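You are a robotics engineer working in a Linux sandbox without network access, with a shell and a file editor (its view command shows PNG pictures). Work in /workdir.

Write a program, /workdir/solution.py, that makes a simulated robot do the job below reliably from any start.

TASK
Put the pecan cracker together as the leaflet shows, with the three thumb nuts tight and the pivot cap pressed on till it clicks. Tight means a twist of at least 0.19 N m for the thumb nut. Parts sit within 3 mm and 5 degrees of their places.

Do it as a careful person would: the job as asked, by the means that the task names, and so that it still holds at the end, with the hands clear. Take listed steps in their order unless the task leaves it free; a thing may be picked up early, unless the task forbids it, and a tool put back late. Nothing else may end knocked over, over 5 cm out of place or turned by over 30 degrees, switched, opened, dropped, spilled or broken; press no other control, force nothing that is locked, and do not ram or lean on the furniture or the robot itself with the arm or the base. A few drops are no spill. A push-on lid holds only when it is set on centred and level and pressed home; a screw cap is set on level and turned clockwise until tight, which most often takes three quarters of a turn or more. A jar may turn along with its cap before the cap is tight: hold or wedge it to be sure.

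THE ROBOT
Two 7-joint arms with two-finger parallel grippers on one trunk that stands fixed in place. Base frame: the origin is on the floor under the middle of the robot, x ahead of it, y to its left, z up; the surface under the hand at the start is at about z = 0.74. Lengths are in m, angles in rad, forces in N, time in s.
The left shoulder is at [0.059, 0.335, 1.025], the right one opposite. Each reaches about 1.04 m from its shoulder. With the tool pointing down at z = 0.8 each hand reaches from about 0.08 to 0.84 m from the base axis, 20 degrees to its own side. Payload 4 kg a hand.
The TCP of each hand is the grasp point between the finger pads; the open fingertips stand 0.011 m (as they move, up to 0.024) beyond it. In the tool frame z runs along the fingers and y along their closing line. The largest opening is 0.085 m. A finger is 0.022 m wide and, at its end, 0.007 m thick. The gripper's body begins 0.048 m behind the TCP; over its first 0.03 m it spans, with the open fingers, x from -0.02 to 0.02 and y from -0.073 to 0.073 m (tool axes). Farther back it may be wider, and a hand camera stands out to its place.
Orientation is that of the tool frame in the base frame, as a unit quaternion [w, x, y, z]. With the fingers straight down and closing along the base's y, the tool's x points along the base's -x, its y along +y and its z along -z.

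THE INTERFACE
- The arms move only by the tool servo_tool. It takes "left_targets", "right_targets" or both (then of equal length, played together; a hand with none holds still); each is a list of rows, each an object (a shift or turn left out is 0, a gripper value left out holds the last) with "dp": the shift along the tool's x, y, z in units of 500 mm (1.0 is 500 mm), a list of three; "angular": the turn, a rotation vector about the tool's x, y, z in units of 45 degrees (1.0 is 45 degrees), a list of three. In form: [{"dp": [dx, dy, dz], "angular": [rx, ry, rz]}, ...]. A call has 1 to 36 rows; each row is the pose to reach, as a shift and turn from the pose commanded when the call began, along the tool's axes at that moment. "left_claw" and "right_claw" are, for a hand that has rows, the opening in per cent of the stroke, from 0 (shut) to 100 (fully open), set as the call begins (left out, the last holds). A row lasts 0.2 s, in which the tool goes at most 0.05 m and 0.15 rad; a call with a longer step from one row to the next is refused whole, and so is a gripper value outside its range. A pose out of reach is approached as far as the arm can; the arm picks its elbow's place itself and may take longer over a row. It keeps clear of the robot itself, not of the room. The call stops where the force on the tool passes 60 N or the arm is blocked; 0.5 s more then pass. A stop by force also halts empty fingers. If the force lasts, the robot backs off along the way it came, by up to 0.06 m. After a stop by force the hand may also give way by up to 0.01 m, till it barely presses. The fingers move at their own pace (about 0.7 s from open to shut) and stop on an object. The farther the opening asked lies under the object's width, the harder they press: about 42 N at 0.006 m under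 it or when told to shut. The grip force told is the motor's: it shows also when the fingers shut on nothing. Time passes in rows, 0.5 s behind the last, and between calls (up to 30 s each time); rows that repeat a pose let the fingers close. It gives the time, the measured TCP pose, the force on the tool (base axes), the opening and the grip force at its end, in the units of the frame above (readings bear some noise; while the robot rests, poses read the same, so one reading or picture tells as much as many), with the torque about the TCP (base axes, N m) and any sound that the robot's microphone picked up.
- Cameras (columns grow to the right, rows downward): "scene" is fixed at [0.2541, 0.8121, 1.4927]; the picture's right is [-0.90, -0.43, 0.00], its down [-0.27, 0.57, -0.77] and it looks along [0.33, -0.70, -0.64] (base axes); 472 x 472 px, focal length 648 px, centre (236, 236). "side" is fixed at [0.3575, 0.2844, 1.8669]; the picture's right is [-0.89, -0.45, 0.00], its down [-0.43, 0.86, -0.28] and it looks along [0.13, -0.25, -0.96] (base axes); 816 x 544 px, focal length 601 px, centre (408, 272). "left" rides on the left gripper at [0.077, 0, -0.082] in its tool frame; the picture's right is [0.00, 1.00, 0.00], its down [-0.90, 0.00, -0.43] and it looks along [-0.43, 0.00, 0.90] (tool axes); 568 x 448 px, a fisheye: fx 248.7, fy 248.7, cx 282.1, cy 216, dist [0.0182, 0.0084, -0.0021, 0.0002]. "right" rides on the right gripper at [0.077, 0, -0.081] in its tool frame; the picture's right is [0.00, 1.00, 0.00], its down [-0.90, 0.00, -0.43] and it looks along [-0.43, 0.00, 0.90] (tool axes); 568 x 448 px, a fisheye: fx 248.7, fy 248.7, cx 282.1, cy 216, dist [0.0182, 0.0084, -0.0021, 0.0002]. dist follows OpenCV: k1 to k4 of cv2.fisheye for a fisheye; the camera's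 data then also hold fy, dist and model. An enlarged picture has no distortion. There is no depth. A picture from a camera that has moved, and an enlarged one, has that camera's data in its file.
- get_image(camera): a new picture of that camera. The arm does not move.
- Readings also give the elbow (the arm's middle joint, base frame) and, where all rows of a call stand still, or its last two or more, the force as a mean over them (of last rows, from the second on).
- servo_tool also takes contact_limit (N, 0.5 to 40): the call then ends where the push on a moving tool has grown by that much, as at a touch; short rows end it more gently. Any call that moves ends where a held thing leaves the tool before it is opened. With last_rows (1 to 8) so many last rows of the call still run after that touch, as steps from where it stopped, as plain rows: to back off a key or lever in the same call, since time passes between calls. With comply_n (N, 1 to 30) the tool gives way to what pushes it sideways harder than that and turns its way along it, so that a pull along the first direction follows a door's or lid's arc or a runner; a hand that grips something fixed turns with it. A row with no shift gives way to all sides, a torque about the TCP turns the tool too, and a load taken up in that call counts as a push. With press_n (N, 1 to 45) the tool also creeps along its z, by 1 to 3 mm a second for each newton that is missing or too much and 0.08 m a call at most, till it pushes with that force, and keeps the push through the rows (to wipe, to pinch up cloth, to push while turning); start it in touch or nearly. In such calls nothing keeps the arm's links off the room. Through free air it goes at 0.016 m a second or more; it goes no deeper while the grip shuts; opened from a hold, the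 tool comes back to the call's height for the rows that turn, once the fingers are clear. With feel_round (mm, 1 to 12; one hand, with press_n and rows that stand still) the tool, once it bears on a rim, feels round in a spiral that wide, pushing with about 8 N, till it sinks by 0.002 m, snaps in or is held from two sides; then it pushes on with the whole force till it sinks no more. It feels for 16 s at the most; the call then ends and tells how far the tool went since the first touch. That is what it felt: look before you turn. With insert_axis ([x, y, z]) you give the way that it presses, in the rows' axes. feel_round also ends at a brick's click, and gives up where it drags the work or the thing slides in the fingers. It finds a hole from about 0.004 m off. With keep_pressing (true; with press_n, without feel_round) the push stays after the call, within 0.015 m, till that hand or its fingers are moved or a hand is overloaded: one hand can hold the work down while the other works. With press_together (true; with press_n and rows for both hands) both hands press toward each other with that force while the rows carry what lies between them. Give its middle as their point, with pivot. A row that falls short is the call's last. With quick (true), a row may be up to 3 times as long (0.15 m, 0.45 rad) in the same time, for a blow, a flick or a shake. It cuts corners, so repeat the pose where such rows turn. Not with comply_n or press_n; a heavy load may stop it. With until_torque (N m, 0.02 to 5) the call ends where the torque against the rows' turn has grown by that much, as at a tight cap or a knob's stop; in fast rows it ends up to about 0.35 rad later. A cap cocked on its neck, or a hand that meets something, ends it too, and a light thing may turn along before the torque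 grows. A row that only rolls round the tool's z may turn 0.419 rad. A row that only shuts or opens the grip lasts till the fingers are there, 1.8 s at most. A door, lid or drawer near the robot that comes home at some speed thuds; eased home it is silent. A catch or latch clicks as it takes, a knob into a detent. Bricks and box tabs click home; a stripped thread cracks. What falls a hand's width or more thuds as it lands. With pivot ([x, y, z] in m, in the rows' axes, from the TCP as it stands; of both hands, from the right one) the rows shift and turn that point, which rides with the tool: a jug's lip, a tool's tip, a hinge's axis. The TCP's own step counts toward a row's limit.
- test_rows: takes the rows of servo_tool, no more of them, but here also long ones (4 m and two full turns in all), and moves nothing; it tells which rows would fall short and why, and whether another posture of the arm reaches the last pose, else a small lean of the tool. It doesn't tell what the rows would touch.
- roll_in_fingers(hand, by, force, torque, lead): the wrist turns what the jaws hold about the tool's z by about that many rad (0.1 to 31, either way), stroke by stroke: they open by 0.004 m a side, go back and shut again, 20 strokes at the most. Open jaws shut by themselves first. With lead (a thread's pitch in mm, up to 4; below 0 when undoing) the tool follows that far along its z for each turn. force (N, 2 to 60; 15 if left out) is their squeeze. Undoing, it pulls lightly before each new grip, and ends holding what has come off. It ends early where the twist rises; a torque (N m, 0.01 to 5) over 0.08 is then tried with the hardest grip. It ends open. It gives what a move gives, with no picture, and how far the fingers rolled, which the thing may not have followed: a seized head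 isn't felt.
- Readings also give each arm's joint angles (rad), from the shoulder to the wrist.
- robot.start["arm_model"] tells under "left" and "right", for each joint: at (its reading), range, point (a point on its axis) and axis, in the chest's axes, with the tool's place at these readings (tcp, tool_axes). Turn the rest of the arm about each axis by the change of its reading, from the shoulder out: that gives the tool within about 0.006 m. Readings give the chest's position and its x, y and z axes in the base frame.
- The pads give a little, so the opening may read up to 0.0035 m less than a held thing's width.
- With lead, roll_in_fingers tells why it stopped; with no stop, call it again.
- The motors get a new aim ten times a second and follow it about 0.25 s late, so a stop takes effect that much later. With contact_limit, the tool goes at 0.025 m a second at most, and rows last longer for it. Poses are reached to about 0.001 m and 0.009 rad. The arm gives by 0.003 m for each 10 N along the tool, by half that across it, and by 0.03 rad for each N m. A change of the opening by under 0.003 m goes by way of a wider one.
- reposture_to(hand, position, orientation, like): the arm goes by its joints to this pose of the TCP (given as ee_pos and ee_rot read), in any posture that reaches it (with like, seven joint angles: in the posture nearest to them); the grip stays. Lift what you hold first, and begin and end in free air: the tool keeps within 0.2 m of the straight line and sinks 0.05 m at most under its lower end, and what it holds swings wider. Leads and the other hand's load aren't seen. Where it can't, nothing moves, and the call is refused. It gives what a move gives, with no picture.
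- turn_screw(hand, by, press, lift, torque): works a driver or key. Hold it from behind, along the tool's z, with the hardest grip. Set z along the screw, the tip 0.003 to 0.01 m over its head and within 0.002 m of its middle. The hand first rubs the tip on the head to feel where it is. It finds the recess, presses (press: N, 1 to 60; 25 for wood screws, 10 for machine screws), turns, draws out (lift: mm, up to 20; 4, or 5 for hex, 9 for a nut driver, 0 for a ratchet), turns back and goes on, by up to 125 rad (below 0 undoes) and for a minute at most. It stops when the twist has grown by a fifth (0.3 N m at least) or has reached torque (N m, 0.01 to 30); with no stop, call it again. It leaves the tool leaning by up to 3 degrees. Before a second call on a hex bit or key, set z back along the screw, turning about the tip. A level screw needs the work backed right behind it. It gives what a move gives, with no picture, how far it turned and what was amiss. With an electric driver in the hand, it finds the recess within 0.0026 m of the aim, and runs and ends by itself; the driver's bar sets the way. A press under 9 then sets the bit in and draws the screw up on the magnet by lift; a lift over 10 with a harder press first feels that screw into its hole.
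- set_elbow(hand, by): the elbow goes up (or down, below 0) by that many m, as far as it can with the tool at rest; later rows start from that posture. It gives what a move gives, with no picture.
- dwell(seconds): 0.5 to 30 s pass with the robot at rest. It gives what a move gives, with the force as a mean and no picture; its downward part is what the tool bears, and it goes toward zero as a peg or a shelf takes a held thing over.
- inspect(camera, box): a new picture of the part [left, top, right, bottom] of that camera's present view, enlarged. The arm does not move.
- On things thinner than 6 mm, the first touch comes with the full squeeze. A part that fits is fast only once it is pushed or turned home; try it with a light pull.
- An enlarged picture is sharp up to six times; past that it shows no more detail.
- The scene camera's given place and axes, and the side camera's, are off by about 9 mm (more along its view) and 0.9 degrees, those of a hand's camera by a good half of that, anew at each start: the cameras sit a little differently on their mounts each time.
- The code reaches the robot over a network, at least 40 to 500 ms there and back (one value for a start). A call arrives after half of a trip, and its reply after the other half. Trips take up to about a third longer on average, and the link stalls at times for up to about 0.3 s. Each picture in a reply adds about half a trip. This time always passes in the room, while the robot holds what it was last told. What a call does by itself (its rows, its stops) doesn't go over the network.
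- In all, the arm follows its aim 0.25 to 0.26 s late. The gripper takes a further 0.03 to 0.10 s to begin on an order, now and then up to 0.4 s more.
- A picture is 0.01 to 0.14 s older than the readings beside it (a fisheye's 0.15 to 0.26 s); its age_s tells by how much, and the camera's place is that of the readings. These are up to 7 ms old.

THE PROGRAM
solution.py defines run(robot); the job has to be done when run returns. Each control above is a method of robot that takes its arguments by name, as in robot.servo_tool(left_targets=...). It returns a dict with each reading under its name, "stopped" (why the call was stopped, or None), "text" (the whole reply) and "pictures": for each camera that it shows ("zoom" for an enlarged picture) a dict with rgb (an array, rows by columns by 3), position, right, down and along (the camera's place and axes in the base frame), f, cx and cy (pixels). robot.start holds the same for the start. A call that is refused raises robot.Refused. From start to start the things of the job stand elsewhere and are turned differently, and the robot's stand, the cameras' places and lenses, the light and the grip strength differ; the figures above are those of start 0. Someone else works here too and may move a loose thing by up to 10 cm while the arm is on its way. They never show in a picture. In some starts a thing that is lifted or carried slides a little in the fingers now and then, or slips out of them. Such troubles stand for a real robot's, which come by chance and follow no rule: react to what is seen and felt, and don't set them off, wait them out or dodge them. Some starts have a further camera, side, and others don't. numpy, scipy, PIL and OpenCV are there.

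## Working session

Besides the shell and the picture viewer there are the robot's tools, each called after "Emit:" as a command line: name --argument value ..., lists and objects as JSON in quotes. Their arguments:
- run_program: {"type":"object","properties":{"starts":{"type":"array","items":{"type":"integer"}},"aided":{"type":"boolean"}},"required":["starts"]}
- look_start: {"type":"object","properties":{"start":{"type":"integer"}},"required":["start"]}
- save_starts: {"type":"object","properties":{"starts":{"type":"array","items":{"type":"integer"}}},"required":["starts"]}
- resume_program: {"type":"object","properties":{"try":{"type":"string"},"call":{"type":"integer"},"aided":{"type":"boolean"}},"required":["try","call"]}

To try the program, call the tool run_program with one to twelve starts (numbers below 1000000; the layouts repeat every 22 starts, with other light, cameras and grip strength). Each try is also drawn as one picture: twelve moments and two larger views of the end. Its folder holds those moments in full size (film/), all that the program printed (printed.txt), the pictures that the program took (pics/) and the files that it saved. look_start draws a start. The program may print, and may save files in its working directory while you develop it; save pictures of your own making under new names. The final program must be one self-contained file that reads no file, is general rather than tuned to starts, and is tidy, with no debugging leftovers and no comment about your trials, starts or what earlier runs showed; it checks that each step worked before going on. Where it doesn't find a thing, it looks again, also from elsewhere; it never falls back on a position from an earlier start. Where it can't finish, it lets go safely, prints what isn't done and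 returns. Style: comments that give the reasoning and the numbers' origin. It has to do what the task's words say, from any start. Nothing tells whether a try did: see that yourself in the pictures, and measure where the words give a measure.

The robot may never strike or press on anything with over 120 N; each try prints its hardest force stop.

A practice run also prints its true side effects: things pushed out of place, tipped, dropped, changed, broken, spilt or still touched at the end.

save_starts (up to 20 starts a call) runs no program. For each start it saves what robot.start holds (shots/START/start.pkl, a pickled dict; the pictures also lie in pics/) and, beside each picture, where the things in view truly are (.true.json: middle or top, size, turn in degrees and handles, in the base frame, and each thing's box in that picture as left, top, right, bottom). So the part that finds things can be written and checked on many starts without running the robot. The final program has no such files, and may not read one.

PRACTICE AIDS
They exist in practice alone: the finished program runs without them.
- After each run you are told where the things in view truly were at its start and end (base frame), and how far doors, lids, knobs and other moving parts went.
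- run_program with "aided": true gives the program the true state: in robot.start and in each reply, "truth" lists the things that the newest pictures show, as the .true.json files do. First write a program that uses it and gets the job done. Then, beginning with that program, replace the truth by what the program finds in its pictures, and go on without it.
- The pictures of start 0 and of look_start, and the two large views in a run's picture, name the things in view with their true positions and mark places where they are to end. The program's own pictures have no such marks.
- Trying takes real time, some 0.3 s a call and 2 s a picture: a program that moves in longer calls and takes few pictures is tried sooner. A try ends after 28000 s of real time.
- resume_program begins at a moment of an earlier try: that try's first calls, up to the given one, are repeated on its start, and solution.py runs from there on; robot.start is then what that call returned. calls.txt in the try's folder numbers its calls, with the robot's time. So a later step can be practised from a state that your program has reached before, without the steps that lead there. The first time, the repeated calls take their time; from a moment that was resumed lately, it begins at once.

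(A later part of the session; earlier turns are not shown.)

Emit:
run_program --starts '[633,634,635,636,637,638,639,640,641,642,643]' --aided false

```text
start 633: the program ran to its end; ended at 1121 s after 379 calls; force stops 0; side effects: none; picture: runs/045_start633/film.png
truly, at the start (base frame, m): cracker bed middle [0.406, 0.123, 0.769], turned 66.0 degrees; anvil block middle [0.578, -0.016, 0.753], turned 25.0 degrees; ram middle [0.678, -0.146, 0.76], turned 49.0 degrees; keeper plate middle [0.681, 0.077, 0.745], turned 178.0 degrees; cracker lever middle [0.776, -0.127, 0.76], turned 83.0 degrees; connecting bar middle [0.533, -0.213, 0.745], turned -33.0 degrees; shell guard middle [0.698, 0.205, 0.76], turned -60.0 degrees; thumb nut middle [0.44, -0.337, 0.747], turned 135.0 degrees; thumb nut middle [0.666, -0.362, 0.747], turned 53.0 degrees; thumb nut middle [0.446, -0.43, 0.747], turned 72.0 degrees; pivot cap middle [0.638, -0.457, 0.748], turned 145.0 degrees; parts tray middle [0.55, -0.39, 0.745], turned -90.0 degrees
truly, at the end (base frame, m): cracker bed middle [0.406, 0.123, 0.769], turned 66.0 degrees; anvil block middle [0.353, 0.03, 0.767], turned 66.0 degrees; ram middle [0.393, 0.122, 0.774], turned 65.0 degrees; keeper plate middle [0.391, 0.12, 0.78], turned -114.0 degrees; cracker lever middle [0.475, 0.263, 0.774], turned 66.0 degrees; connecting bar middle [0.419, 0.177, 0.779], turned 66.0 degrees; shell guard middle [0.372, 0.073, 0.774], turned -114.0 degrees; thumb nut middle [0.35, 0.025, 0.787], turned 171.0 degrees; thumb nut middle [0.417, 0.107, 0.792], turned 153.0 degrees; thumb nut middle [0.366, 0.13, 0.792], turned -105.0 degrees; pivot cap middle [0.457, 0.192, 0.783], turned -148.0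 degrees; parts tray middle [0.55, -0.39, 0.745], turned -90.0 degrees
Trouble: the fingers didn't close on the anvil.
The cracker is assembled.

start 634: the program ran to its end; ended at 1556 s after 611 calls; force stops 0; side effects: none; picture: runs/045_start634/film.png
truly, at the start (base frame, m): cracker bed middle [0.51, -0.008, 0.769], turned -8.0 degrees; anvil block middle [0.558, 0.276, 0.753], turned -134.0 degrees; ram middle [0.67, 0.203, 0.76], turned -176.0 degrees; keeper plate middle [0.774, -0.01, 0.745], turned 172.0 degrees; cracker lever middle [0.754, -0.258, 0.76], turned -88.0 degrees; connecting bar middle [0.67, -0.233, 0.745], turned 44.0 degrees; shell guard middle [0.419, 0.132, 0.76], turned -36.0 degrees; thumb nut middle [0.781, -0.111, 0.747], turned -14.0 degrees; thumb nut middle [0.363, -0.217, 0.747], turned 64.0 degrees; thumb nut middle [0.64, -0.326, 0.747], turned -171.0 degrees; pivot cap middle [0.706, -0.065, 0.748], turned 35.0 degrees; parts tray middle [0.55, -0.29, 0.745], turned -90.0 degrees
truly, at the end (base frame, m): cracker bed middle [0.51, -0.008, 0.769], turned -8.0 degrees; anvil block middle [0.406, 0.02, 0.767], turned -9.0 degrees; ram middle [0.504, 0.005, 0.774], turned -9.0 degrees; keeper plate middle [0.503, 0.006, 0.78], turned 171.0 degrees; cracker lever middle [0.663, -0.036, 0.774], turned -8.0 degrees; connecting bar middle [0.565, -0.005, 0.779], turned -9.0 degrees; shell guard middle [0.453, 0.013, 0.774], turned -9.0 degrees; thumb nut middle [0.506, 0.033, 0.792], turned 72.0 degrees; thumb nut middle [0.4, 0.02, 0.787], turned 169.0 degrees; thumb nut middle [0.498, -0.022, 0.792], turned -46.0 degrees; pivot cap middle [0.591, -0.038, 0.784], turned -64.0 degrees;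 parts tray middle [0.55, -0.29, 0.745], turned -90.0 degrees
Trouble: the nut slipped out of the fingers.
Trouble: the ram slipped out of the fingers.
The cracker is assembled.

start 635: the program ran to its end; ended at 1229 s after 395 calls; force stops 0; side effects: none; picture: runs/045_start635/film.png
truly, at the start (base frame, m): cracker bed middle [0.65, -0.096, 0.769], turned -178.0 degrees; anvil block middle [0.459, 0.088, 0.753], turned -104.0 degrees; ram middle [0.742, 0.031, 0.76], turned 26.0 degrees; keeper plate middle [0.637, 0.116, 0.745], turned 90.0 degrees; cracker lever middle [0.785, -0.413, 0.76], turned -15.0 degrees; connecting bar middle [0.59, -0.474, 0.745], turned -9.0 degrees; shell guard middle [0.621, 0.236, 0.76], turned 35.0 degrees; thumb nut middle [0.594, -0.309, 0.747], turned 36.0 degrees; thumb nut middle [0.669, -0.199, 0.747], turned 139.0 degrees; thumb nut middle [0.756, -0.317, 0.747], turned -45.0 degrees; pivot cap middle [0.472, -0.259, 0.752], turned 148.0 degrees; parts tray middle [0.426, -0.303, 0.745], turned -103.0 degrees
truly, at the end (base frame, m): cracker bed middle [0.65, -0.096, 0.769], turned -178.0 degrees; anvil block middle [0.757, -0.104, 0.767], turned -178.0 degrees; ram middle [0.657, -0.107, 0.774], turned -179.0 degrees; keeper plate middle [0.661, -0.107, 0.78], turned -178.0 degrees; cracker lever middle [0.494, -0.094, 0.774], turned -180.0 degrees; connecting bar middle [0.596, -0.109, 0.779], turned -178.0 degrees; shell guard middle [0.709, -0.105, 0.774], turned 2.0 degrees; thumb nut middle [0.661, -0.135, 0.792], turned -109.0 degrees; thumb nut middle [0.763, -0.104, 0.787], turned -102.0 degrees; thumb nut middle [0.659, -0.079, 0.792], turned 50.0 degrees; pivot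 cap middle [0.565, -0.08, 0.783], turned 160.0 degrees; parts tray middle [0.431, -0.308, 0.745], turned -100.0 degrees
Trouble: the cap doesn't click on.
The cracker is assembled.

start 636: the program ran to its end; ended at 1236 s after 403 calls; force stops 0; side effects: none; picture: runs/045_start636/film.png
truly, at the start (base frame, m): cracker bed middle [0.642, 0.1, 0.769], turned 166.0 degrees; anvil block middle [0.756, 0.232, 0.753], turned -95.0 degrees; ram middle [0.86, 0.279, 0.76], turned 139.0 degrees; keeper plate middle [0.642, 0.278, 0.745], turned 109.0 degrees; cracker lever middle [0.442, -0.107, 0.76], turned 143.0 degrees; connecting bar middle [0.652, -0.197, 0.745], turned 51.0 degrees; shell guard middle [0.492, 0.272, 0.76], turned -73.0 degrees; thumb nut middle [0.669, -0.283, 0.747], turned 105.0 degrees; thumb nut middle [0.758, -0.289, 0.747], turned -153.0 degrees; thumb nut middle [0.728, -0.354, 0.747], turned 8.0 degrees; pivot cap middle [0.587, -0.415, 0.748], turned 128.0 degrees; parts tray middle [0.55, -0.29, 0.745], turned -90.0 degrees
truly, at the end (base frame, m): cracker bed middle [0.642, 0.1, 0.769], turned 166.0 degrees; anvil block middle [0.743, 0.062, 0.767], turned 166.0 degrees; ram middle [0.648, 0.086, 0.774], turned 165.0 degrees; keeper plate middle [0.649, 0.085, 0.78], turned 166.0 degrees; cracker lever middle [0.493, 0.142, 0.774], turned 166.0 degrees; connecting bar middle [0.588, 0.101, 0.779], turned 166.0 degrees; shell guard middle [0.698, 0.073, 0.774], turned -14.0 degrees; thumb nut middle [0.642, 0.059, 0.792], turned 145.0 degrees; thumb nut middle [0.749, 0.061, 0.787], turned -91.0 degrees; thumb nut middle [0.656, 0.113, 0.792], turned 91.0 degrees; pivot cap middle [0.565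, 0.138, 0.783], turned -145.0 degrees; parts tray middle [0.55, -0.29, 0.745], turned -90.0 degrees
The cracker is assembled.

start 637: the program ran to its end; ended at 1141 s after 373 calls; force stops 0; side effects: none; picture: runs/045_start637/film.png
truly, at the start (base frame, m): cracker bed middle [0.45, 0.038, 0.769], turned 79.0 degrees; anvil block middle [0.711, 0.074, 0.753], turned -89.0 degrees; ram middle [0.697, 0.241, 0.76], turned -37.0 degrees; keeper plate middle [0.784, 0.229, 0.745], turned -27.0 degrees; cracker lever middle [0.728, -0.129, 0.76], turned -164.0 degrees; connecting bar middle [0.621, 0.061, 0.745], turned -174.0 degrees; shell guard middle [0.578, 0.286, 0.76], turned -120.0 degrees; thumb nut middle [0.745, -0.4, 0.747], turned 119.0 degrees; thumb nut middle [0.412, -0.254, 0.747], turned -97.0 degrees; thumb nut middle [0.697, -0.007, 0.747], turned -21.0 degrees; pivot cap middle [0.744, -0.291, 0.748], turned 109.0 degrees; parts tray middle [0.55, -0.29, 0.745], turned -90.0 degrees
truly, at the end (base frame, m): cracker bed middle [0.45, 0.038, 0.769], turned 79.0 degrees; anvil block middle [0.417, -0.064, 0.767], turned 79.0 degrees; ram middle [0.436, 0.033, 0.774], turned 79.0 degrees; keeper plate middle [0.436, 0.03, 0.78], turned 79.0 degrees; cracker lever middle [0.485, 0.19, 0.774], turned 78.0 degrees; connecting bar middle [0.448, 0.094, 0.779], turned 79.0 degrees; shell guard middle [0.426, -0.019, 0.774], turned 79.0 degrees; thumb nut middle [0.463, 0.025, 0.792], turned 50.0 degrees; thumb nut middle [0.416, -0.071, 0.787], turned 37.0 degrees; thumb nut middle [0.408, 0.036, 0.792], turned 73.0 degrees; pivot cap middle [0.483, 0.117, 0.783], turned 6.0 degrees; parts tray middle [0.55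, -0.29, 0.745], turned -90.0 degrees
Trouble: the nut slipped out of the fingers.
The cracker is assembled.

start 638: the program ran to its end; ended at 1094 s after 359 calls; force stops 0; side effects: none; picture: runs/045_start638/film.png
truly, at the start (base frame, m): cracker bed middle [0.65, 0.063, 0.769], turned -35.0 degrees; anvil block middle [0.714, 0.293, 0.753], turned -170.0 degrees; ram middle [0.78, 0.267, 0.76], turned -97.0 degrees; keeper plate middle [0.628, 0.243, 0.745], turned -116.0 degrees; cracker lever middle [0.806, -0.291, 0.76], turned -176.0 degrees; connecting bar middle [0.503, -0.113, 0.745], turned -34.0 degrees; shell guard middle [0.674, 0.396, 0.76], turned -59.0 degrees; thumb nut middle [0.672, -0.108, 0.747], turned 39.0 degrees; thumb nut middle [0.401, -0.224, 0.747], turned 168.0 degrees; thumb nut middle [0.463, -0.214, 0.747], turned 15.0 degrees; pivot cap middle [0.597, -0.136, 0.748], turned 15.0 degrees; parts tray middle [0.55, -0.29, 0.745], turned -90.0 degrees
truly, at the end (base frame, m): cracker bed middle [0.65, 0.063, 0.769], turned -35.0 degrees; anvil block middle [0.569, 0.135, 0.767], turned -35.0 degrees; ram middle [0.65, 0.077, 0.774], turned -35.0 degrees; keeper plate middle [0.649, 0.078, 0.78], turned 145.0 degrees; cracker lever middle [0.774, -0.03, 0.774], turned -35.0 degrees; connecting bar middle [0.702, 0.042, 0.779], turned -35.0 degrees; shell guard middle [0.608, 0.108, 0.774], turned -35.0 degrees; thumb nut middle [0.565, 0.138, 0.787], turned -82.0 degrees; thumb nut middle [0.633, 0.056, 0.792], turned -47.0 degrees; thumb nut middle [0.665, 0.101, 0.792], turned 140.0 degrees; pivot cap middle [0.708, 0.0, 0.783], turned 138.0 degrees; parts tray middle [0.55, -0.29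, 0.745], turned -90.0 degrees
The cracker is assembled.

start 639: the program ran to its end; ended at 1276 s after 388 calls; force stops 0; side effects: none; picture: runs/045_start639/film.png
truly, at the start (base frame, m): cracker bed middle [0.699, 0.019, 0.769], turned -85.0 degrees; anvil block middle [0.574, 0.277, 0.753], turned -167.0 degrees; ram middle [0.893, 0.379, 0.76], turned 128.0 degrees; keeper plate middle [0.637, 0.37, 0.745], turned 144.0 degrees; cracker lever middle [0.753, -0.239, 0.76], turned -83.0 degrees; connecting bar middle [0.476, -0.115, 0.745], turned -118.0 degrees; shell guard middle [0.786, 0.304, 0.76], turned 94.0 degrees; thumb nut middle [0.592, -0.091, 0.747], turned -50.0 degrees; thumb nut middle [0.45, -0.295, 0.747], turned 175.0 degrees; thumb nut middle [0.74, -0.387, 0.747], turned 137.0 degrees; pivot cap middle [0.66, -0.319, 0.748], turned 56.0 degrees; parts tray middle [0.55, -0.29, 0.745], turned -90.0 degrees
truly, at the end (base frame, m): cracker bed middle [0.698, 0.02, 0.769], turned -85.0 degrees; anvil block middle [0.701, 0.127, 0.767], turned -85.0 degrees; ram middle [0.709, 0.029, 0.774], turned -85.0 degrees; keeper plate middle [0.709, 0.031, 0.78], turned 95.0 degrees; cracker lever middle [0.707, -0.135, 0.774], turned -85.0 degrees; connecting bar middle [0.715, -0.032, 0.779], turned -85.0 degrees; shell guard middle [0.706, 0.08, 0.774], turned -85.0 degrees; thumb nut middle [0.701, 0.133, 0.787], turned 41.0 degrees; thumb nut middle [0.682, 0.028, 0.792], turned -52.0 degrees; thumb nut middle [0.737, 0.033, 0.792], turned -112.0 degrees; pivot cap middle [0.687, -0.065, 0.782], turned 143.0 degrees; parts tray middle [0.55, -0.29, 0.745], turned -90.0 degrees
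The cracker is assembled.

start 640: the program ran to its end; ended at 1403 s after 438 calls; force stops 0; side effects: none; picture: runs/045_start640/film.png
truly, at the start (base frame, m): cracker bed middle [0.639, -0.072, 0.769], turned 176.0 degrees; anvil block middle [0.819, 0.385, 0.753], turned -150.0 degrees; ram middle [0.674, 0.089, 0.76], turned -107.0 degrees; keeper plate middle [0.71, 0.207, 0.745], turned 34.0 degrees; cracker lever middle [0.762, -0.338, 0.76], turned -154.0 degrees; connecting bar middle [0.48, -0.429, 0.745], turned 18.0 degrees; shell guard middle [0.723, 0.338, 0.76], turned 96.0 degrees; thumb nut middle [0.555, 0.043, 0.747], turned -120.0 degrees; thumb nut middle [0.343, -0.174, 0.747], turned 22.0 degrees; thumb nut middle [0.428, -0.043, 0.747], turned -87.0 degrees; pivot cap middle [0.715, -0.188, 0.748], turned -46.0 degrees; parts tray middle [0.55, -0.29, 0.745], turned -90.0 degrees
truly, at the end (base frame, m): cracker bed middle [0.639, -0.072, 0.769], turned 176.0 degrees; anvil block middle [0.744, -0.091, 0.767], turned 176.0 degrees; ram middle [0.645, -0.084, 0.774], turned 175.0 degrees; keeper plate middle [0.647, -0.085, 0.78], turned -4.0 degrees; cracker lever middle [0.484, -0.054, 0.774], turned 175.0 degrees; connecting bar middle [0.583, -0.079, 0.779], turned 175.0 degrees; shell guard middle [0.697, -0.088, 0.774], turned 176.0 degrees; thumb nut middle [0.75, -0.092, 0.787], turned 135.0 degrees; thumb nut middle [0.65, -0.057, 0.792], turned 35.0 degrees; thumb nut middle [0.646, -0.112, 0.792], turned -42.0 degrees; pivot cap middle [0.556, -0.047, 0.784], turned 131.0 degrees; parts tray middle [0.55, -0.29, 0.745], turned -90.0 degrees
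Trouble: the anvil slipped out of the fingers.
Trouble: the anvil has slid too far in the fingers.
The cracker is assembled.

start 641: the program ran to its end; ended at 1182 s after 372 calls; force stops 0; side effects: none; picture: runs/045_start641/film.png
truly, at the start (base frame, m): cracker bed middle [0.648, 0.07, 0.769], turned -87.0 degrees; anvil block middle [0.458, 0.072, 0.753], turned 89.0 degrees; ram middle [0.554, 0.358, 0.76], turned 103.0 degrees; keeper plate middle [0.719, 0.333, 0.745], turned -137.0 degrees; cracker lever middle [0.765, -0.015, 0.76], turned -89.0 degrees; connecting bar middle [0.498, -0.08, 0.745], turned 93.0 degrees; shell guard middle [0.506, 0.174, 0.76], turned 142.0 degrees; thumb nut middle [0.677, -0.162, 0.747], turned -45.0 degrees; thumb nut middle [0.745, -0.348, 0.747], turned 72.0 degrees; thumb nut middle [0.859, -0.215, 0.747], turned -10.0 degrees; pivot cap middle [0.407, -0.042, 0.748], turned -63.0 degrees; parts tray middle [0.55, -0.29, 0.745], turned -90.0 degrees
truly, at the end (base frame, m): cracker bed middle [0.648, 0.07, 0.769], turned -87.0 degrees; anvil block middle [0.653, 0.178, 0.767], turned -87.0 degrees; ram middle [0.66, 0.079, 0.774], turned -85.0 degrees; keeper plate middle [0.66, 0.08, 0.78], turned 93.0 degrees; cracker lever middle [0.651, -0.085, 0.774], turned -87.0 degrees; connecting bar middle [0.664, 0.017, 0.779], turned -88.0 degrees; shell guard middle [0.657, 0.13, 0.774], turned -86.0 degrees; thumb nut middle [0.653, 0.184, 0.787], turned -79.0 degrees; thumb nut middle [0.631, 0.079, 0.792], turned 120.0 degrees; thumb nut middle [0.687, 0.082, 0.792], turned 40.0 degrees; pivot cap middle [0.635, -0.015, 0.783], turned 30.0 degrees; parts tray middle [0.55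, -0.29, 0.745], turned -90.0 degrees
The cracker is assembled.

start 642: the program ran to its end; ended at 972 s after 336 calls; force stops 0; side effects: none; picture: runs/045_start642/film.png
truly, at the start (base frame, m): cracker bed middle [0.66, 0.02, 0.769], turned -90.0 degrees; anvil block middle [0.488, 0.23, 0.753], turned -27.0 degrees; ram middle [0.668, 0.299, 0.76], turned 70.0 degrees; keeper plate middle [0.897, 0.319, 0.745], turned 74.0 degrees; cracker lever middle [0.729, -0.227, 0.76], turned -92.0 degrees; connecting bar middle [0.444, -0.26, 0.745], turned 107.0 degrees; shell guard middle [0.425, 0.124, 0.76], turned 84.0 degrees; thumb nut middle [0.763, -0.022, 0.747], turned -41.0 degrees; thumb nut middle [0.555, -0.025, 0.747], turned 49.0 degrees; thumb nut middle [0.587, -0.465, 0.747], turned -5.0 degrees; pivot cap middle [0.648, -0.315, 0.748], turned -78.0 degrees; parts tray middle [0.55, -0.29, 0.745], turned -90.0 degrees
truly, at the end (base frame, m): cracker bed middle [0.66, 0.02, 0.769], turned -90.0 degrees; anvil block middle [0.671, 0.128, 0.767], turned -90.0 degrees; ram middle [0.672, 0.028, 0.774], turned -90.0 degrees; keeper plate middle [0.671, 0.03, 0.78], turned -90.0 degrees; cracker lever middle [0.654, -0.135, 0.774], turned -90.0 degrees; connecting bar middle [0.672, -0.034, 0.779], turned -90.0 degrees; shell guard middle [0.671, 0.08, 0.774], turned -90.0 degrees; thumb nut middle [0.672, 0.133, 0.787], turned -91.0 degrees; thumb nut middle [0.7, 0.03, 0.792], turned 53.0 degrees; thumb nut middle [0.644, 0.03, 0.792], turned -160.0 degrees; pivot cap middle [0.642, -0.064, 0.783], turned 75.0 degrees; parts tray middle [0.55, -0.29, 0.745], turned -90.0 degrees
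The cracker is assembled.

start 643: the program ran to its end; ended at 1017 s after 355 calls; force stops 0; side effects: none; picture: runs/045_start643/film.png
truly, at the start (base frame, m): cracker bed middle [0.656, 0.026, 0.769], turned -89.0 degrees; anvil block middle [0.538, 0.273, 0.753], turned -173.0 degrees; ram middle [0.441, 0.157, 0.76], turned 91.0 degrees; keeper plate middle [0.706, 0.239, 0.745], turned -62.0 degrees; cracker lever middle [0.783, -0.362, 0.76], turned -9.0 degrees; connecting bar middle [0.711, -0.165, 0.745], turned -21.0 degrees; shell guard middle [0.885, 0.334, 0.76], turned 103.0 degrees; thumb nut middle [0.506, -0.019, 0.747], turned -16.0 degrees; thumb nut middle [0.542, -0.375, 0.747], turned -130.0 degrees; thumb nut middle [0.402, -0.204, 0.751], turned -133.0 degrees; pivot cap middle [0.441, -0.013, 0.748], turned 142.0 degrees; parts tray middle [0.425, -0.198, 0.745], turned -85.0 degrees
truly, at the end (base frame, m): cracker bed middle [0.656, 0.026, 0.769], turned -89.0 degrees; anvil block middle [0.666, 0.133, 0.767], turned -89.0 degrees; ram middle [0.667, 0.035, 0.774], turned -89.0 degrees; keeper plate middle [0.667, 0.036, 0.78], turned -89.0 degrees; cracker lever middle [0.653, -0.129, 0.774], turned -89.0 degrees; connecting bar middle [0.668, -0.027, 0.779], turned -89.0 degrees; shell guard middle [0.666, 0.086, 0.774], turned -89.0 degrees; thumb nut middle [0.666, 0.139, 0.787], turned 173.0 degrees; thumb nut middle [0.64, 0.036, 0.792], turned 80.0 degrees; thumb nut middle [0.696, 0.037, 0.792], turned -82.0 degrees; pivot cap middle [0.639, -0.058, 0.783], turned -105.0 degrees; parts tray middle [0.425, -0.198, 0.745], turned -85.0 degrees
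The cracker is assembled.
```

```bash
cd /workdir && cp solution.py out/final_045.py && mkdir -p out/src_045 && cp src/*.py out/src_045/ && python dev/chk.py <<'E'
633 406 123 769 66; 353 30 767 66; 393 122 774 65; 391 120 780 -114; 475 263 774 66; 419 177 779 66; 372 73 774 -114; 350 25 787 0; 417 107 792 0; 366 130 792 0; 457 192 783 0
634 510 -8 769 -8; 406 20 767 -9; 504 5 774 -9; 503 6 780 171; 663 -36 774 -8; 565 -5 779 -9; 453 13 774 -9; 506 33 792 0; 400 20 787 0; 498 -22 792 0; 591 -38 784 0
635 650 -96 769 -178; 757 -104 767 -178; 657 -107 774 -179; 661 -107 780 -178; 494 -94 774 -180; 596 -109 779 -178; 709 -105 774 2; 661 -135 792 0; 763 -104 787 0; 659 -79 792 0; 565 -80 783 0
636 642 100 769 166; 743 62 767 166; 648 86 774 165; 649 85 780 166; 493 142 774 166; 588 101 779 166; 698 73 774 -14; 642 59 792 0; 749 61 787 0; 656 113 792 0; 565 138 783 0
637 450 38 769 79; 417 -64 767 79; 436 33 774 79; 436 30 780 79; 485 190 774 78; 448 94 779 79; 426 -19 774 79; 463 25 792 0; 416 -71 787 0; 408 36 792 0; 483 117 783 0
638 650 63 769 -35; 569 135 767 -35; 650 77 774 -35; 649 78 780 145; 774 -30 774 -35; 702 42 779 -35; 608 108 774 -35; 565 138 787 0; 633 56 792 0; 665 101 792 0; 708 0 783 0
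639 698 20 769 -85; 701 127 767 -85; 709 29 774 -85; 709 31 780 95; 707 -135 774 -85; 715 -32 779 -85; 706 80 774 -85; 701 133 787 0; 682 28 792 0; 737 33 792 0; 687 -65 782 0
640 639 -72 769 176; 744 -91 767 176; 645 -84 774 175; 647 -85 780 -4; 484 -54 774 175; 583 -79 779 175; 697 -88 774 176; 750 -92 787 0; 650 -57 792 0; 646 -112 792 0; 556 -47 784 0
641 648 70 769 -87; 653 178 767 -87; 660 79 774 -85; 660 80 780 93; 651 -85 774 -87; 664 17 779 -88; 657 130 774 -86; 653 184 787 0; 631 79 792 0; 687 82 792 0; 635 -15 783 0
642 660 20 769 -90; 671 128 767 -90; 672 28 774 -90; 671 30 780 -90; 654 -135 774 -90; 672 -34 779 -90; 671 80 774 -90; 672 133 787 0; 700 30 792 0; 644 30 792 0; 642 -64 783 0
643 656 26 769 -89; 666 133 767 -89; 667 35 774 -89; 667 36 780 -89; 653 -129 774 -89; 668 -27 779 -89; 666 86 774 -89; 666 139 787 0; 640 36 792 0; 696 37 792 0; 639 -58 783 0
E
ls runs/045_start635; grep -n "def cap\|def press_cap\|def fit_cap\|click" solution.py
```

```text
633 OK  worst bar 2.1 mm, ram 1.1 deg | anv 1.4 ram 1.9 kee 1.3 lev 1.3 bar 2.1 gua 1.3 cap 0.6 nut 0.9
634 OK  worst keeper 1.4 mm, anvil 0.8 deg | anv 0.8 ram 0.2 kee 1.4 lev 0.8 bar 1.1 gua 0.8 cap 1.1 nut 0.4
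635 OK  worst lever 2.1 mm, lever 1.8 deg | anv 0.6 ram 1.6 kee 0.9 lev 2.1 bar 0.8 gua 1.7 cap 0.9 nut 0.8
636 OK  worst bar 1.4 mm, ram 0.9 deg | anv 0.4 ram 1.2 kee 1.0 lev 0.9 bar 1.4 gua 1.1 cap 0.2 nut 0.4
637 OK  worst anvil 1.0 mm, lever 0.9 deg | anv 1.0 ram 0.9 kee 0.6 lev 0.4 bar 0.9 gua 0.8 cap 0.8 nut 0.8
638 OK  worst bar 1.1 mm, keeper 0.4 deg | anv 0.7 ram 0.6 kee 0.6 lev 1.0 bar 1.1 gua 0.5 cap 0.3 nut 0.5
639 OK  worst lever 1.6 mm, anvil 0.4 deg | anv 0.7 ram 0.3 kee 0.2 lev 1.6 bar 1.1 gua 1.1 cap 1.0 nut 1.0
640 OK  worst bar 1.6 mm, ram 0.7 deg | anv 1.3 ram 1.2 kee 1.1 lev 1.4 bar 1.6 gua 1.0 cap 1.4 nut 0.9
641 OK  worst lever 1.5 mm, ram 1.6 deg | anv 0.7 ram 0.6 kee 0.9 lev 1.5 bar 0.8 gua 0.9 cap 0.1 nut 0.5
642 OK  worst anvil 1.4 mm, anvil 0.0 deg | anv 1.4 ram 0.0 kee 1.0 lev 1.1 bar 0.0 gua 1.0 cap 0.0 nut 0.0
643 OK  worst ram 1.2 mm, anvil 0.1 deg | anv 0.4 ram 1.2 kee 0.9 lev 0.7 bar 1.2 gua 1.1 cap 0.4 nut 0.4
calls.txt
film
film.png
pics
printed.txt
solution.py
1436:    def press_cap(self):
1446:        raise Trouble("the cap doesn't click on")
```

View /workdir/runs/045_start635/film.png

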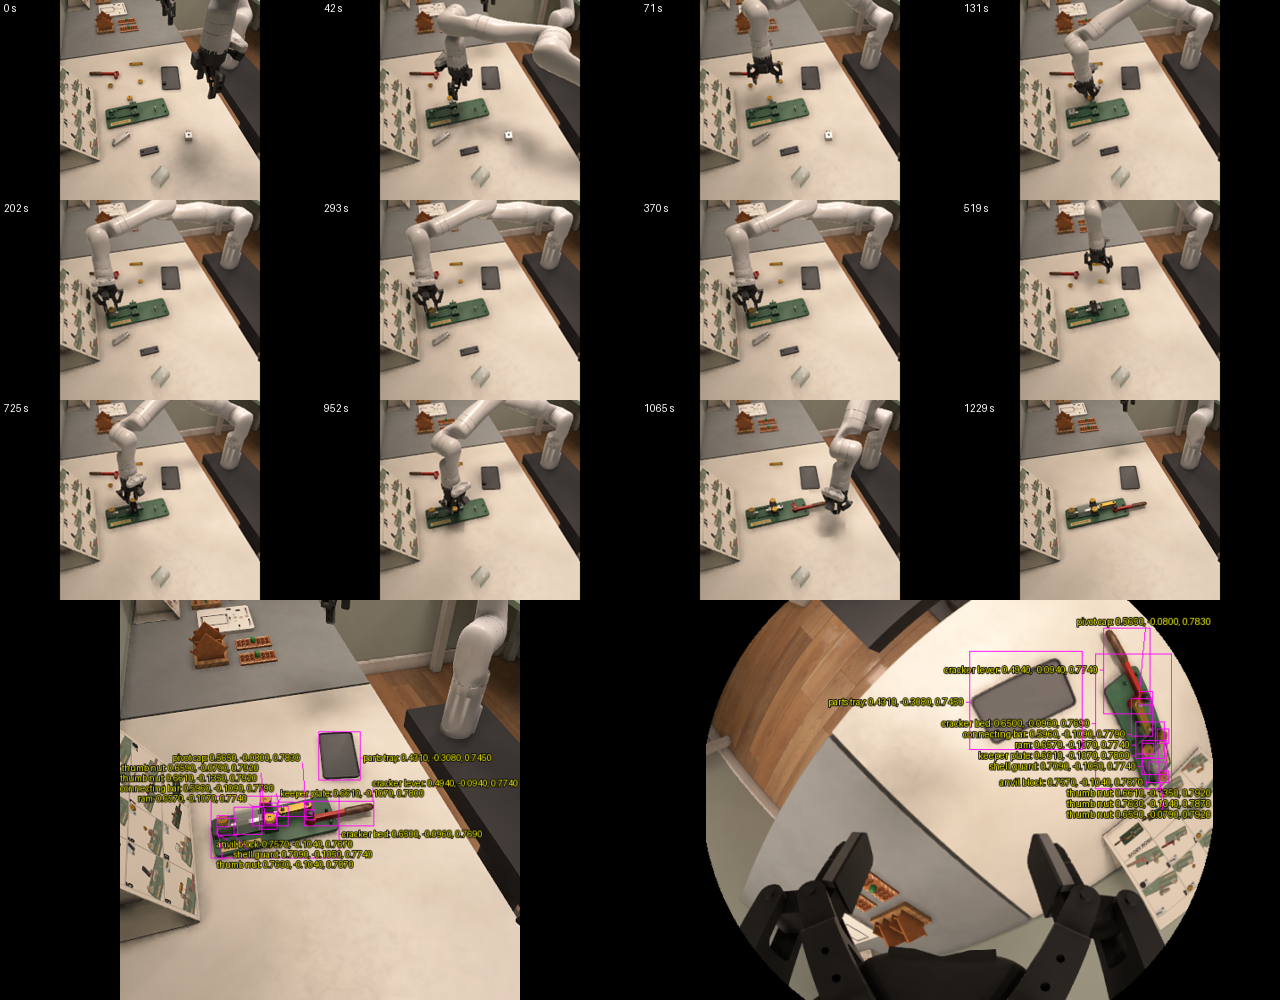

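```bash
cd /workdir && sed -n 1395,1470p solution.py; cat runs/045_start635/printed.txt; tail -60 runs/045_start635/calls.txt | cut -c1-220; grep -il click runs/045_start*/calls.txt
```

```text
            return self.bed.pose @ step.place
        a, b = self.fitted(RAM_STEP).pose[:3, 3], apply(self.fitted(LEVER_STEP).pose, (0, 30 * MM, 0))
        return flat(*(a + b)[:2] / 2, self.bed.pose[2, 3] + step.place[2, 3], np.arctan2(*(b - a)[1::-1]))

    def insert(self, step, put):
        """Hold the part over its place, line it up by what one picture shows of both, and lower it by feel."""
        arm, part = self.busy, self.held.part
        turn = flat(0, 0, 0, lean_and_yaw(inv(self.place_of(step)) @ put)[1])      # which of its like poses
        turn = min(part.kind.alike(np.eye(4)), key=lambda T: norm(T - turn)) if part.kind.period else turn
        entry, end = step.entry - step.place[2, 3], LOOSE_FIT.get(step.name, 0)

        def tool(height):
            return raised(self.place_of(step) @ turn, height) @ inv(self.held.hold)

        def look(view, reaches):
            if not self.see_held(view):
                raise Trouble(f"the {part.name} can't be made out in the fingers")
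            self.expect_bed(view, reaches)
            touches = room(fingers(arm.opening), tool(end), self.others(part)) < 0
            if touches or arm.stretch(tool(entry)) > REACH + 8 * MM:
                raise Trouble(f"the {part.name} has slid too far in the fingers")

        self.travel(arm, tool(0.072 - step.place[2, 3]))        # 14 mm over the highest stud
        look(arm.look((part.middle + self.place_of(step)[:3, 3]) / 2, 0.09), (5, 3, 2, 1))
        # An error of depth shows as one along the tool's x, so further tries go that way first.
        for aside in (0, 0), (0, 0), (1.2, 0), (-1.2, 0), (0, 1), (0, -1), (2.4, 0), (-2.4, 0):
            self.move(tool(entry + 5 * MM), step=0.015)
            look(self.look_at_held(), (2, 1, 0.6, 0.4))
            offset = arm.pose[:3, :3] @ np.r_[aside, 0] * MM
            way = [shifted(tool(height), offset) for height in (entry + 3 * MM, end - 1.5 * MM)]
            self.move(*way, step=1.5 * MM, contact_limit=10)
            height = part.pose[2, 3] - self.place_of(step)[2, 3]
            if height < end + 2.8 * MM:         # whatever it can catch on lies 5 mm or more higher
                return
            if 1.5 * MM < height - entry < 8 * MM:      # nothing stands that high: it's farther along the line of sight
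                sight = part.middle - apply(arm.pose, arm.mount[:3, 3])
                felt = shifted(part.pose, sight * (entry - height) / sight[2])
                self.held = self.held._replace(hold=inv(arm.pose) @ felt)
            self.move(raised(arm.aim, max(0, entry - height) + 4 * MM), step=4 * MM, rest=0)
        raise Trouble(f"the {part.name} won't go onto its place")

    def press_cap(self):
        """Push the cap home, and try it with a light pull.

        The arm yields some 0.8 mm a newton, so the push aims deep enough that the force is what ends it.
        """
        arm = self.busy
        for force in 18, 26, 34:
            self.move(raised(arm.aim, -0.025 - force * MM), step=1.5 * MM, contact_limit=force)
            if self.move(raised(arm.aim, 8 * MM), step=0.5 * MM, contact_limit=3):
                return
        raise Trouble("the cap doesn't click on")

    def strokes(self, nut, seat):
        """The arm that has most room to turn this nut, and its poses over one stroke, clockwise."""
        things, grip, options = self.others(nut), GRIPS["nut"][0], []
        for arm, tilt in itertools.product(sorted(self.arms, key=lambda arm: arm is not self.busy), TILTS[:9]):
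            yaws = arm.bearing(seat) + arm.side * np.arange(22.5, 340, 15)[::-arm.side] * DEG
            poses = [flat(*seat, yaw) @ grip.tool(0, tilt) for yaw in yaws]
            free = [awkwardness(arm, T, grip.width + SLACK, things) < np.inf for T in poses]
            for count in range(13, 3, -1):          # half a turn if it can be, an eighth at least
                starts = [k for k in range(len(free)) if sum(free[k:k + count]) == count]
                if starts:
                    k = min(starts, key=lambda k: abs(k + count / 2 - len(free) / 2))
                    options.append((count - abs(tilt) / (4 * DEG) + 2 * (arm is self.busy), arm, poses[k:k + count]))
                    break
            if options and options[-1][0] == 15:
                break
        if not options:
            raise Trouble("neither hand has room to turn the nut")
        return max(options, key=first)[1:]

    def tighten(self, nut):
        """Run the nut down in quick strokes; from its seat on, turn it in small steps and read the twist at each.

        The fingers slip round a nut that is tight, so even the hardest grip doesn't strip the thread.
Trouble: the cap doesn't click on.
The cracker is assembled.
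336 1086.5 s servo_tool
337 1091.2 s servo_tool
338 1091.5 s inspect
339 1094.4 s servo_tool
340 1094.7 s inspect
341 1098.4 s servo_tool
342 1098.7 s inspect
343 1101.8 s servo_tool
344 1102.0 s inspect
345 1110.9 s servo_tool
346 1115.5 s servo_tool
347 1115.8 s inspect
348 1117.1 s servo_tool
349 1120.5 s servo_tool
350 1122.2 s servo_tool
351 1128.1 s servo_tool
352 1128.4 s inspect
353 1130.2 s servo_tool
354 1130.4 s inspect
355 1134.0 s servo_tool
356 1136.6 s servo_tool
357 1137.9 s servo_tool
358 1139.5 s servo_tool
359 1141.1 s servo_tool
360 1147.1 s servo_tool
361 1147.4 s inspect
362 1150.6 s servo_tool
363 1150.9 s inspect
364 1157.5 s servo_tool
365 1157.8 s inspect
366 1159.6 s servo_tool
367 1163.2 s servo_tool
368 1165.2 s servo_tool
369 1172.2 s servo_tool
370 1172.4 s inspect
371 1174.0 s servo_tool
372 1174.2 s inspect
373 1179.6 s servo_tool
374 1181.5 s servo_tool
375 1183.2 s servo_tool
376 1185.2 s servo_tool
377 1185.4 s inspect
378 1188.4 s servo_tool
379 1188.6 s inspect
380 1192.9 s servo_tool
381 1199.7 s servo_tool
382 1199.9 s inspect
383 1201.2 s servo_tool
384 1204.8 s servo_tool
385 1206.5 s servo_tool
386 1211.2 s servo_tool
387 1211.4 s inspect
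388 1213.6 s servo_tool
389 1213.9 s inspect
390 1217.2 s servo_tool
391 1219.2 s servo_tool
392 1220.8 s servo_tool
393 1222.6 s servo_tool
394 1222.9 s inspect
395 1229.1 s servo_tool
```

```bash
cd /workdir && sed -n 1470,1621p solution.py
```

```text
        The fingers slip round a nut that is tight, so even the hardest grip doesn't strip the thread.
        """
        seat, width = self.place_of(nut.step)[:3, 3], GRIPS["nut"][0].width
        arm, stroke = self.strokes(nut, seat)
        self.travel(arm, raised(stroke[0], HOVER), width + SLACK + MM)
        self.expect_bed(arm.look(seat, 0.06), (4, 2, 1, 0.6))
        stroke = [shifted(T, self.place_of(nut.step)[:3, 3] - seat) for T in stroke]
        seat = self.place_of(nut.step)[:3, 3]
        if self.move(stroke[0], step=4 * MM, contact_limit=8):
            raise Trouble("the fingers met something on the way to the nut")
        down = [raised(T, -PITCH * k / 24) for k, T in enumerate(stroke)]        # the hand follows the thread
        turns, seated, twists = 0, False, []
        while turns < 11:           # the thread has six and a half
            arm.grip(0)
            if abs(arm.opening - width) > 3 * MM:
                break
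            if seated:      # two of the nut's twelve flats: as each passes the pads, the twist rises to a peak
                twists.append(self.wring(arm.path(down[:5], 0.01, 7.6 * DEG), seat))
                seated = twists[-1] > TIGHT - 2.5 * JITTER
                if twists[-1] > TIGHT + 4.5 * JITTER or sum(twist > TIGHT + JITTER for twist in twists[-5:]) >= 3:
                    return self.let_go()
            else:
                seated = arm.play(arm.path(down, 0.01), until_torque=TIGHT - 2 * JITTER) or turns > 7
            if arm.stuck:
                raise Trouble("the arm can't follow the nut round")
            done = int(np.argmin([norm(difference(T, arm.aim)[3:]) for T in stroke]))
            turns += max(done, 2) / 24
            arm.play([arm.aim] * 2 + arm.path(stroke[done::-1], 0.01), width + SLACK + MM)
        else:
            arm.grip(0)     # a nut that hasn't caught its thread comes off with a light pull, to be set on anew
            if arm.move(raised(arm.aim, 0.02), step=MM, contact_limit=3):
                raise Trouble("the nut doesn't get tight")
            self.held = Held(nut, inv(stroke[0]) @ raised(self.place_of(nut.step), LOOSE_FIT["nut"]), arm.opening, UP)
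        nut.step, self.dropped["nut"] = None, seat
        raise Trouble("the nut isn't on its thread")

    def wring(self, poses, axis):
        """Turn through the poses, one to a call, as a twist soon relaxes. Returns the highest twist about the axis."""
        arm, highest = self.busy, 0
        for T in poses:
            arm.play([T])
            highest = max(highest, arm.torque[2] + np.cross(arm.pose[:3, 3] - axis, arm.force)[2])
            if highest > TIGHT + 4.5 * JITTER:
                break
        return highest

    def see_fitted(self, part, view):
        """Measure a part on its seat. Returns how far its middle is from its place; infinite if it's askew or gone."""
        self.see_bed([view], (3, 2, 1, 0.6))
        place = min(part.kind.alike(self.place_of(part.step)), key=lambda T: norm(difference(T, part.pose)[3:]))
        start = flat(*part.pose[:2, 3], place[2, 3], lean_and_yaw(part.pose)[1])
        T, quality, _ = fit(part.shape, start, [view], (2, 2, 0.3, 0.5, 0.5, 3), (6, 4, 2, 1, 0.6),
                            cover_of(self.others(part)))
        if quality < 0.6 or part.kind.apart(T, place)[1] > (15 if part.name == "lever" else 4.5) * DEG:
            return np.inf
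        part.pose = levelled(T)
        return norm(part.middle - apply(place, part.shape.middle))

    def check(self, part, there=False):
        """See that a part sits at its place, from where the hand is if it's there, else or if need be from elsewhere.

        The ram slides and the lever swings: half the error allowed is reason enough to set them right.
        """
        middle, radius = apply(self.place_of(part.step), part.shape.middle), part.shape.radius + 0.03
        if there:
            self.busy.grip(STROKE)
        for winding in [None] * there + [0.6, 2.6, 4.2]:
            view = self.look_down(middle, radius, winding) if winding else self.busy.look(middle, radius)
            off = self.see_fitted(part, view)
            if part.name in ("ram", "lever") and 1.5 * MM < off < np.inf and winding != 4.2:
                self.shove(part)
            elif off < 2.7 * MM:
                return
        if off == np.inf and not any(self.fitted(step) for step in STEPS[part.step.number + 1:]):
            part.step, self.dropped[part.name] = None, middle
        raise Trouble(f"the {part.name} doesn't sit at its place")

    def shove(self, part):
        """Take hold of a part on its seat and slide it to its place."""
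        plan = best_plan(self.arms, part, self.others(part), self.place_of(part.step))
        if plan.arm:
            self.travel(plan.arm, raised(plan.take @ plan.tool, HOVER), STROKE)
            self.grasp(part, plan.take @ plan.tool, plan.grip.width)
            self.move(plan.put @ plan.tool, step=MM, contact_limit=10)
            self.let_go()

    def fetch(self, step):
        """Get the step's part into a hand that can bring it to its place. Returns the pose it is to get there."""
        kind, place = KINDS[step.name], self.place_of(step)
        loose = [thing for thing in self.things if thing.kind is kind and not thing.step]
        part = min(loose, key=lambda thing: norm(thing.middle - place[:3, 3])) if loose else self.seek(kind)
        for _ in range(6):          # at worst it's drawn near, turned twice and taken anew
            put, direct = self.take(part, place)
            if direct:
                return put
            self.set_down(put)
        raise Trouble(f"no grip will bring the {part.name} to its place")

    def mount(self, step):
        """Do one step of the leaflet. Nut and cap are tried by feel, the other parts by eye."""
        part, fresh = self.fitted(step), not self.fitted(step)
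        if fresh:
            if step.name == "lever":
                self.make_room()
            if step.name == "bar":      # its pins may have moved while the cap went on
                self.check(self.fitted(LEVER_STEP))
                self.check(self.fitted(RAM_STEP))
            self.insert(step, self.fetch(step))
            part = self.held.part
            if step.name == "cap":
                self.press_cap()
            self.let_go()
            part.step = step
        if step.name in ("nut", "cap"):
            part.pose = self.place_of(step)
            if step.name == "nut":
                self.tighten(part)
        else:
            self.check(part, there=fresh)
        if step.name == "bar":          # through it, the lever now sets the ram
            self.check(self.fitted(LEVER_STEP))

    def clear_hand(self):
        """Lay down what the hand holds, and bring it up."""
        if self.held:
            part, hold, _, up = self.held
            things = self.others(part) + self.reserved()
            spot = next(free_spots(part, up, things, self.busy, inv(hold)), None)
            if spot is None:
                raise Trouble(f"there is no room to lay the {part.name} down")
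            self.set_down(spot)
        elif self.busy:
            self.let_go()


def run(robot):
    """After any trouble the hand is cleared and the table looked over anew; a step gets eight tries."""
    job, steps, failures = Job(robot), list(STEPS), 0
    while failures < 11:            # the last three only serve to get the hands clear
        try:
            job.clear_hand()
            if steps and failures < 8:
                job.survey(steps[0], aside=(0, 0.04, -0.04)[failures % 3])
                while steps:
                    job.mount(steps[0])
                    steps, failures = steps[1:], 0
            job.park(job.arms)
            break
        except (Trouble, robot.Refused, ValueError, cv2.error) as trouble:      # the last two: a useless picture
            print(f"Trouble: {trouble}.")
            failures += 1
    print("Not done: " + ", ".join(step.name for step in steps) + "." if steps else "The cracker is assembled.")
```

```bash
cd /workdir && grep -n "LOOSE_FIT =" -B2 -A2 solution.py; sed -n 270,336p runs/045_start635/calls.txt | tr '\n' ';' | sed 's/servo_tool/S/g; s/inspect/I/g'; echo; ls runs/045_start635/pics | tail -60 | tr '\n' ' '; ls runs/045_start635/film; grep -n "^STEPS" -B12 -A18 solution.py
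```

```text
1015-         for number, (name, x, y, z, yaw, entry) in enumerate(ORDER)]
1016-RAM_STEP, LEVER_STEP = STEPS[2], STEPS[6]
1017:LOOSE_FIT = {"nut": 6.5 * MM, "cap": 1.5 * MM}      # how far over its seat the thread or the catch stops a part
1018-PITCH = 1 * MM          # of the studs, which are M6
1019-TIGHT = 0.19            # N m, as asked
270 890.5 s S;271 896.9 s S;272 898.6 s S;273 904.4 s S;274 910.8 s S;275 912.4 s S;276 918.1 s S;277 924.5 s S;278 926.1 s S;279 931.9 s S;280 938.5 s S;281 940.2 s S;282 946.0 s S;283 952.4 s S;284 953.9 s S;285 955.5 s S;286 957.5 s S;287 959.1 s S;288 960.1 s S;289 961.0 s S;290 962.0 s S;291 962.9 s S;292 963.9 s S;293 965.5 s S;294 967.1 s S;295 972.7 s S;296 972.9 s I;297 974.8 s S;298 978.2 s S;299 980.0 s S;300 987.5 s S;301 987.7 s I;302 989.5 s S;303 989.8 s I;304 995.9 s S;305 997.5 s S;306 999.1 s S;307 1001.1 s S;308 1001.4 s I;309 1010.7 s S;310 1012.6 s S;311 1012.9 s I;312 1014.7 s S;313 1018.2 s S;314 1024.4 s S;315 1030.2 s S;316 1030.5 s I;317 1032.5 s S;318 1032.7 s I;319 1036.2 s S;320 1038.8 s S;321 1043.4 s S;322 1047.6 s S;323 1052.2 s S;324 1057.0 s S;325 1061.5 s S;326 1065.2 s S;327 1065.4 s I;328 1066.8 s S;329 1069.7 s S;330 1071.4 s S;331 1073.0 s S;332 1079.4 s S;333 1079.6 s I;334 1082.7 s S;335 1083.0 s I;336 1086.5 s S;
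286_zoom.json 286_zoom.png 291_zoom.json 291_zoom.png 345_zoom.json 345_zoom.png 350_zoom.json 350_zoom.png 352_zoom.json 352_zoom.png 357_zoom.json 357_zoom.png 361_zoom.json 361_zoom.png 366_zoom.json 366_zoom.png 368_zoom.json 368_zoom.png 378_zoom.json 378_zoom.png 384_zoom.json 384_zoom.png 386_zoom.json 386_zoom.png 389_zoom.json 389_zoom.png 391_zoom.json 391_zoom.png 393_zoom.json 393_zoom.png 395_zoom.json 395_zoom.png 398_zoom.json 398_zoom.png 404_zoom.json 404_zoom.png 406_zoom.json 406_zoom.png 413_zoom.json 413_zoom.png 415_zoom.json 415_zoom.png 417_zoom.json 417_zoom.png 422_zoom.json 422_zoom.png 424_zoom.json 424_zoom.png 430_zoom.json 430_zoom.png 432_zoom.json 432_zoom.png 435_zoom.json 435_zoom.png 440_zoom.json 440_zoom.png 442_zoom.json 442_zoom.png 447_zoom.json 447_zoom.png 00_0s.png
01_42s.png
02_71s.png
03_131s.png
04_202s.png
05_293s.png
06_370s.png
07_519s.png
08_725s.png
09_952s.png
10_1065s.png
11_1229s.png
1002-    raise Trouble("there is no clear way for the hand")
1003-
1004-
1005-# ---------------------------------------------------------------- the job
1006-
1007-# The leaflet's steps: the part, its place on the bed (x, y, z in mm, yaw in degrees), and the height at which
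1008-# its underside first comes down to what it must fit over or between. Places follow from the bed's studs and guides.
1009-Step = collections.namedtuple("Step", "number name place entry")
1010-ORDER = (("anvil", -113, 12, 14, 0, 53), ("nut", -113, 12, 40, 0, 53), ("ram", 24, 12, 14, 0, 34),
1011-         ("keeper", -10, 12, 34, 90, 57.7), ("nut", -10, 40, 44, 0, 57.7), ("nut", -10, -16, 44, 0, 57.7),
1012-         ("lever", 84, -18, 14, 0, 43.3), ("cap", 84, -18, 34, 0, 43.3), ("bar", 54, 12, 34, 0, 54),
1013-         ("guard", -60, 12, 14, 0, 21))
1014:STEPS = [Step(number, name, flat(x * MM, y * MM, z * MM, yaw * DEG), entry * MM)
1015-         for number, (name, x, y, z, yaw, entry) in enumerate(ORDER)]
1016-RAM_STEP, LEVER_STEP = STEPS[2], STEPS[6]
1017-LOOSE_FIT = {"nut": 6.5 * MM, "cap": 1.5 * MM}      # how far over its seat the thread or the catch stops a part
1018-PITCH = 1 * MM          # of the studs, which are M6
1019-TIGHT = 0.19            # N m, as asked
1020-JITTER = 0.02           # N m: the noise of a torque reading
1021-Held = collections.namedtuple("Held", "part hold width up")     # its pose in the tool frame; its axis that was up
1022-
1023-
1024-class Job:
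1025-    """What is known of the table, and the steps of the work. One hand works at a time; the other waits at its home."""
1026-
1027-    def __init__(self, robot):
1028-        self.arms = [Arm(robot, "left"), Arm(robot, "right")]
1029-        self.things, self.bed = [], None
1030-        self.busy = None        # the arm that is out over the table
1031-        self.held = None        # what that hand holds
1032-        self.last_seen = {}     # by name: where to begin looking for a thing that's missing
```

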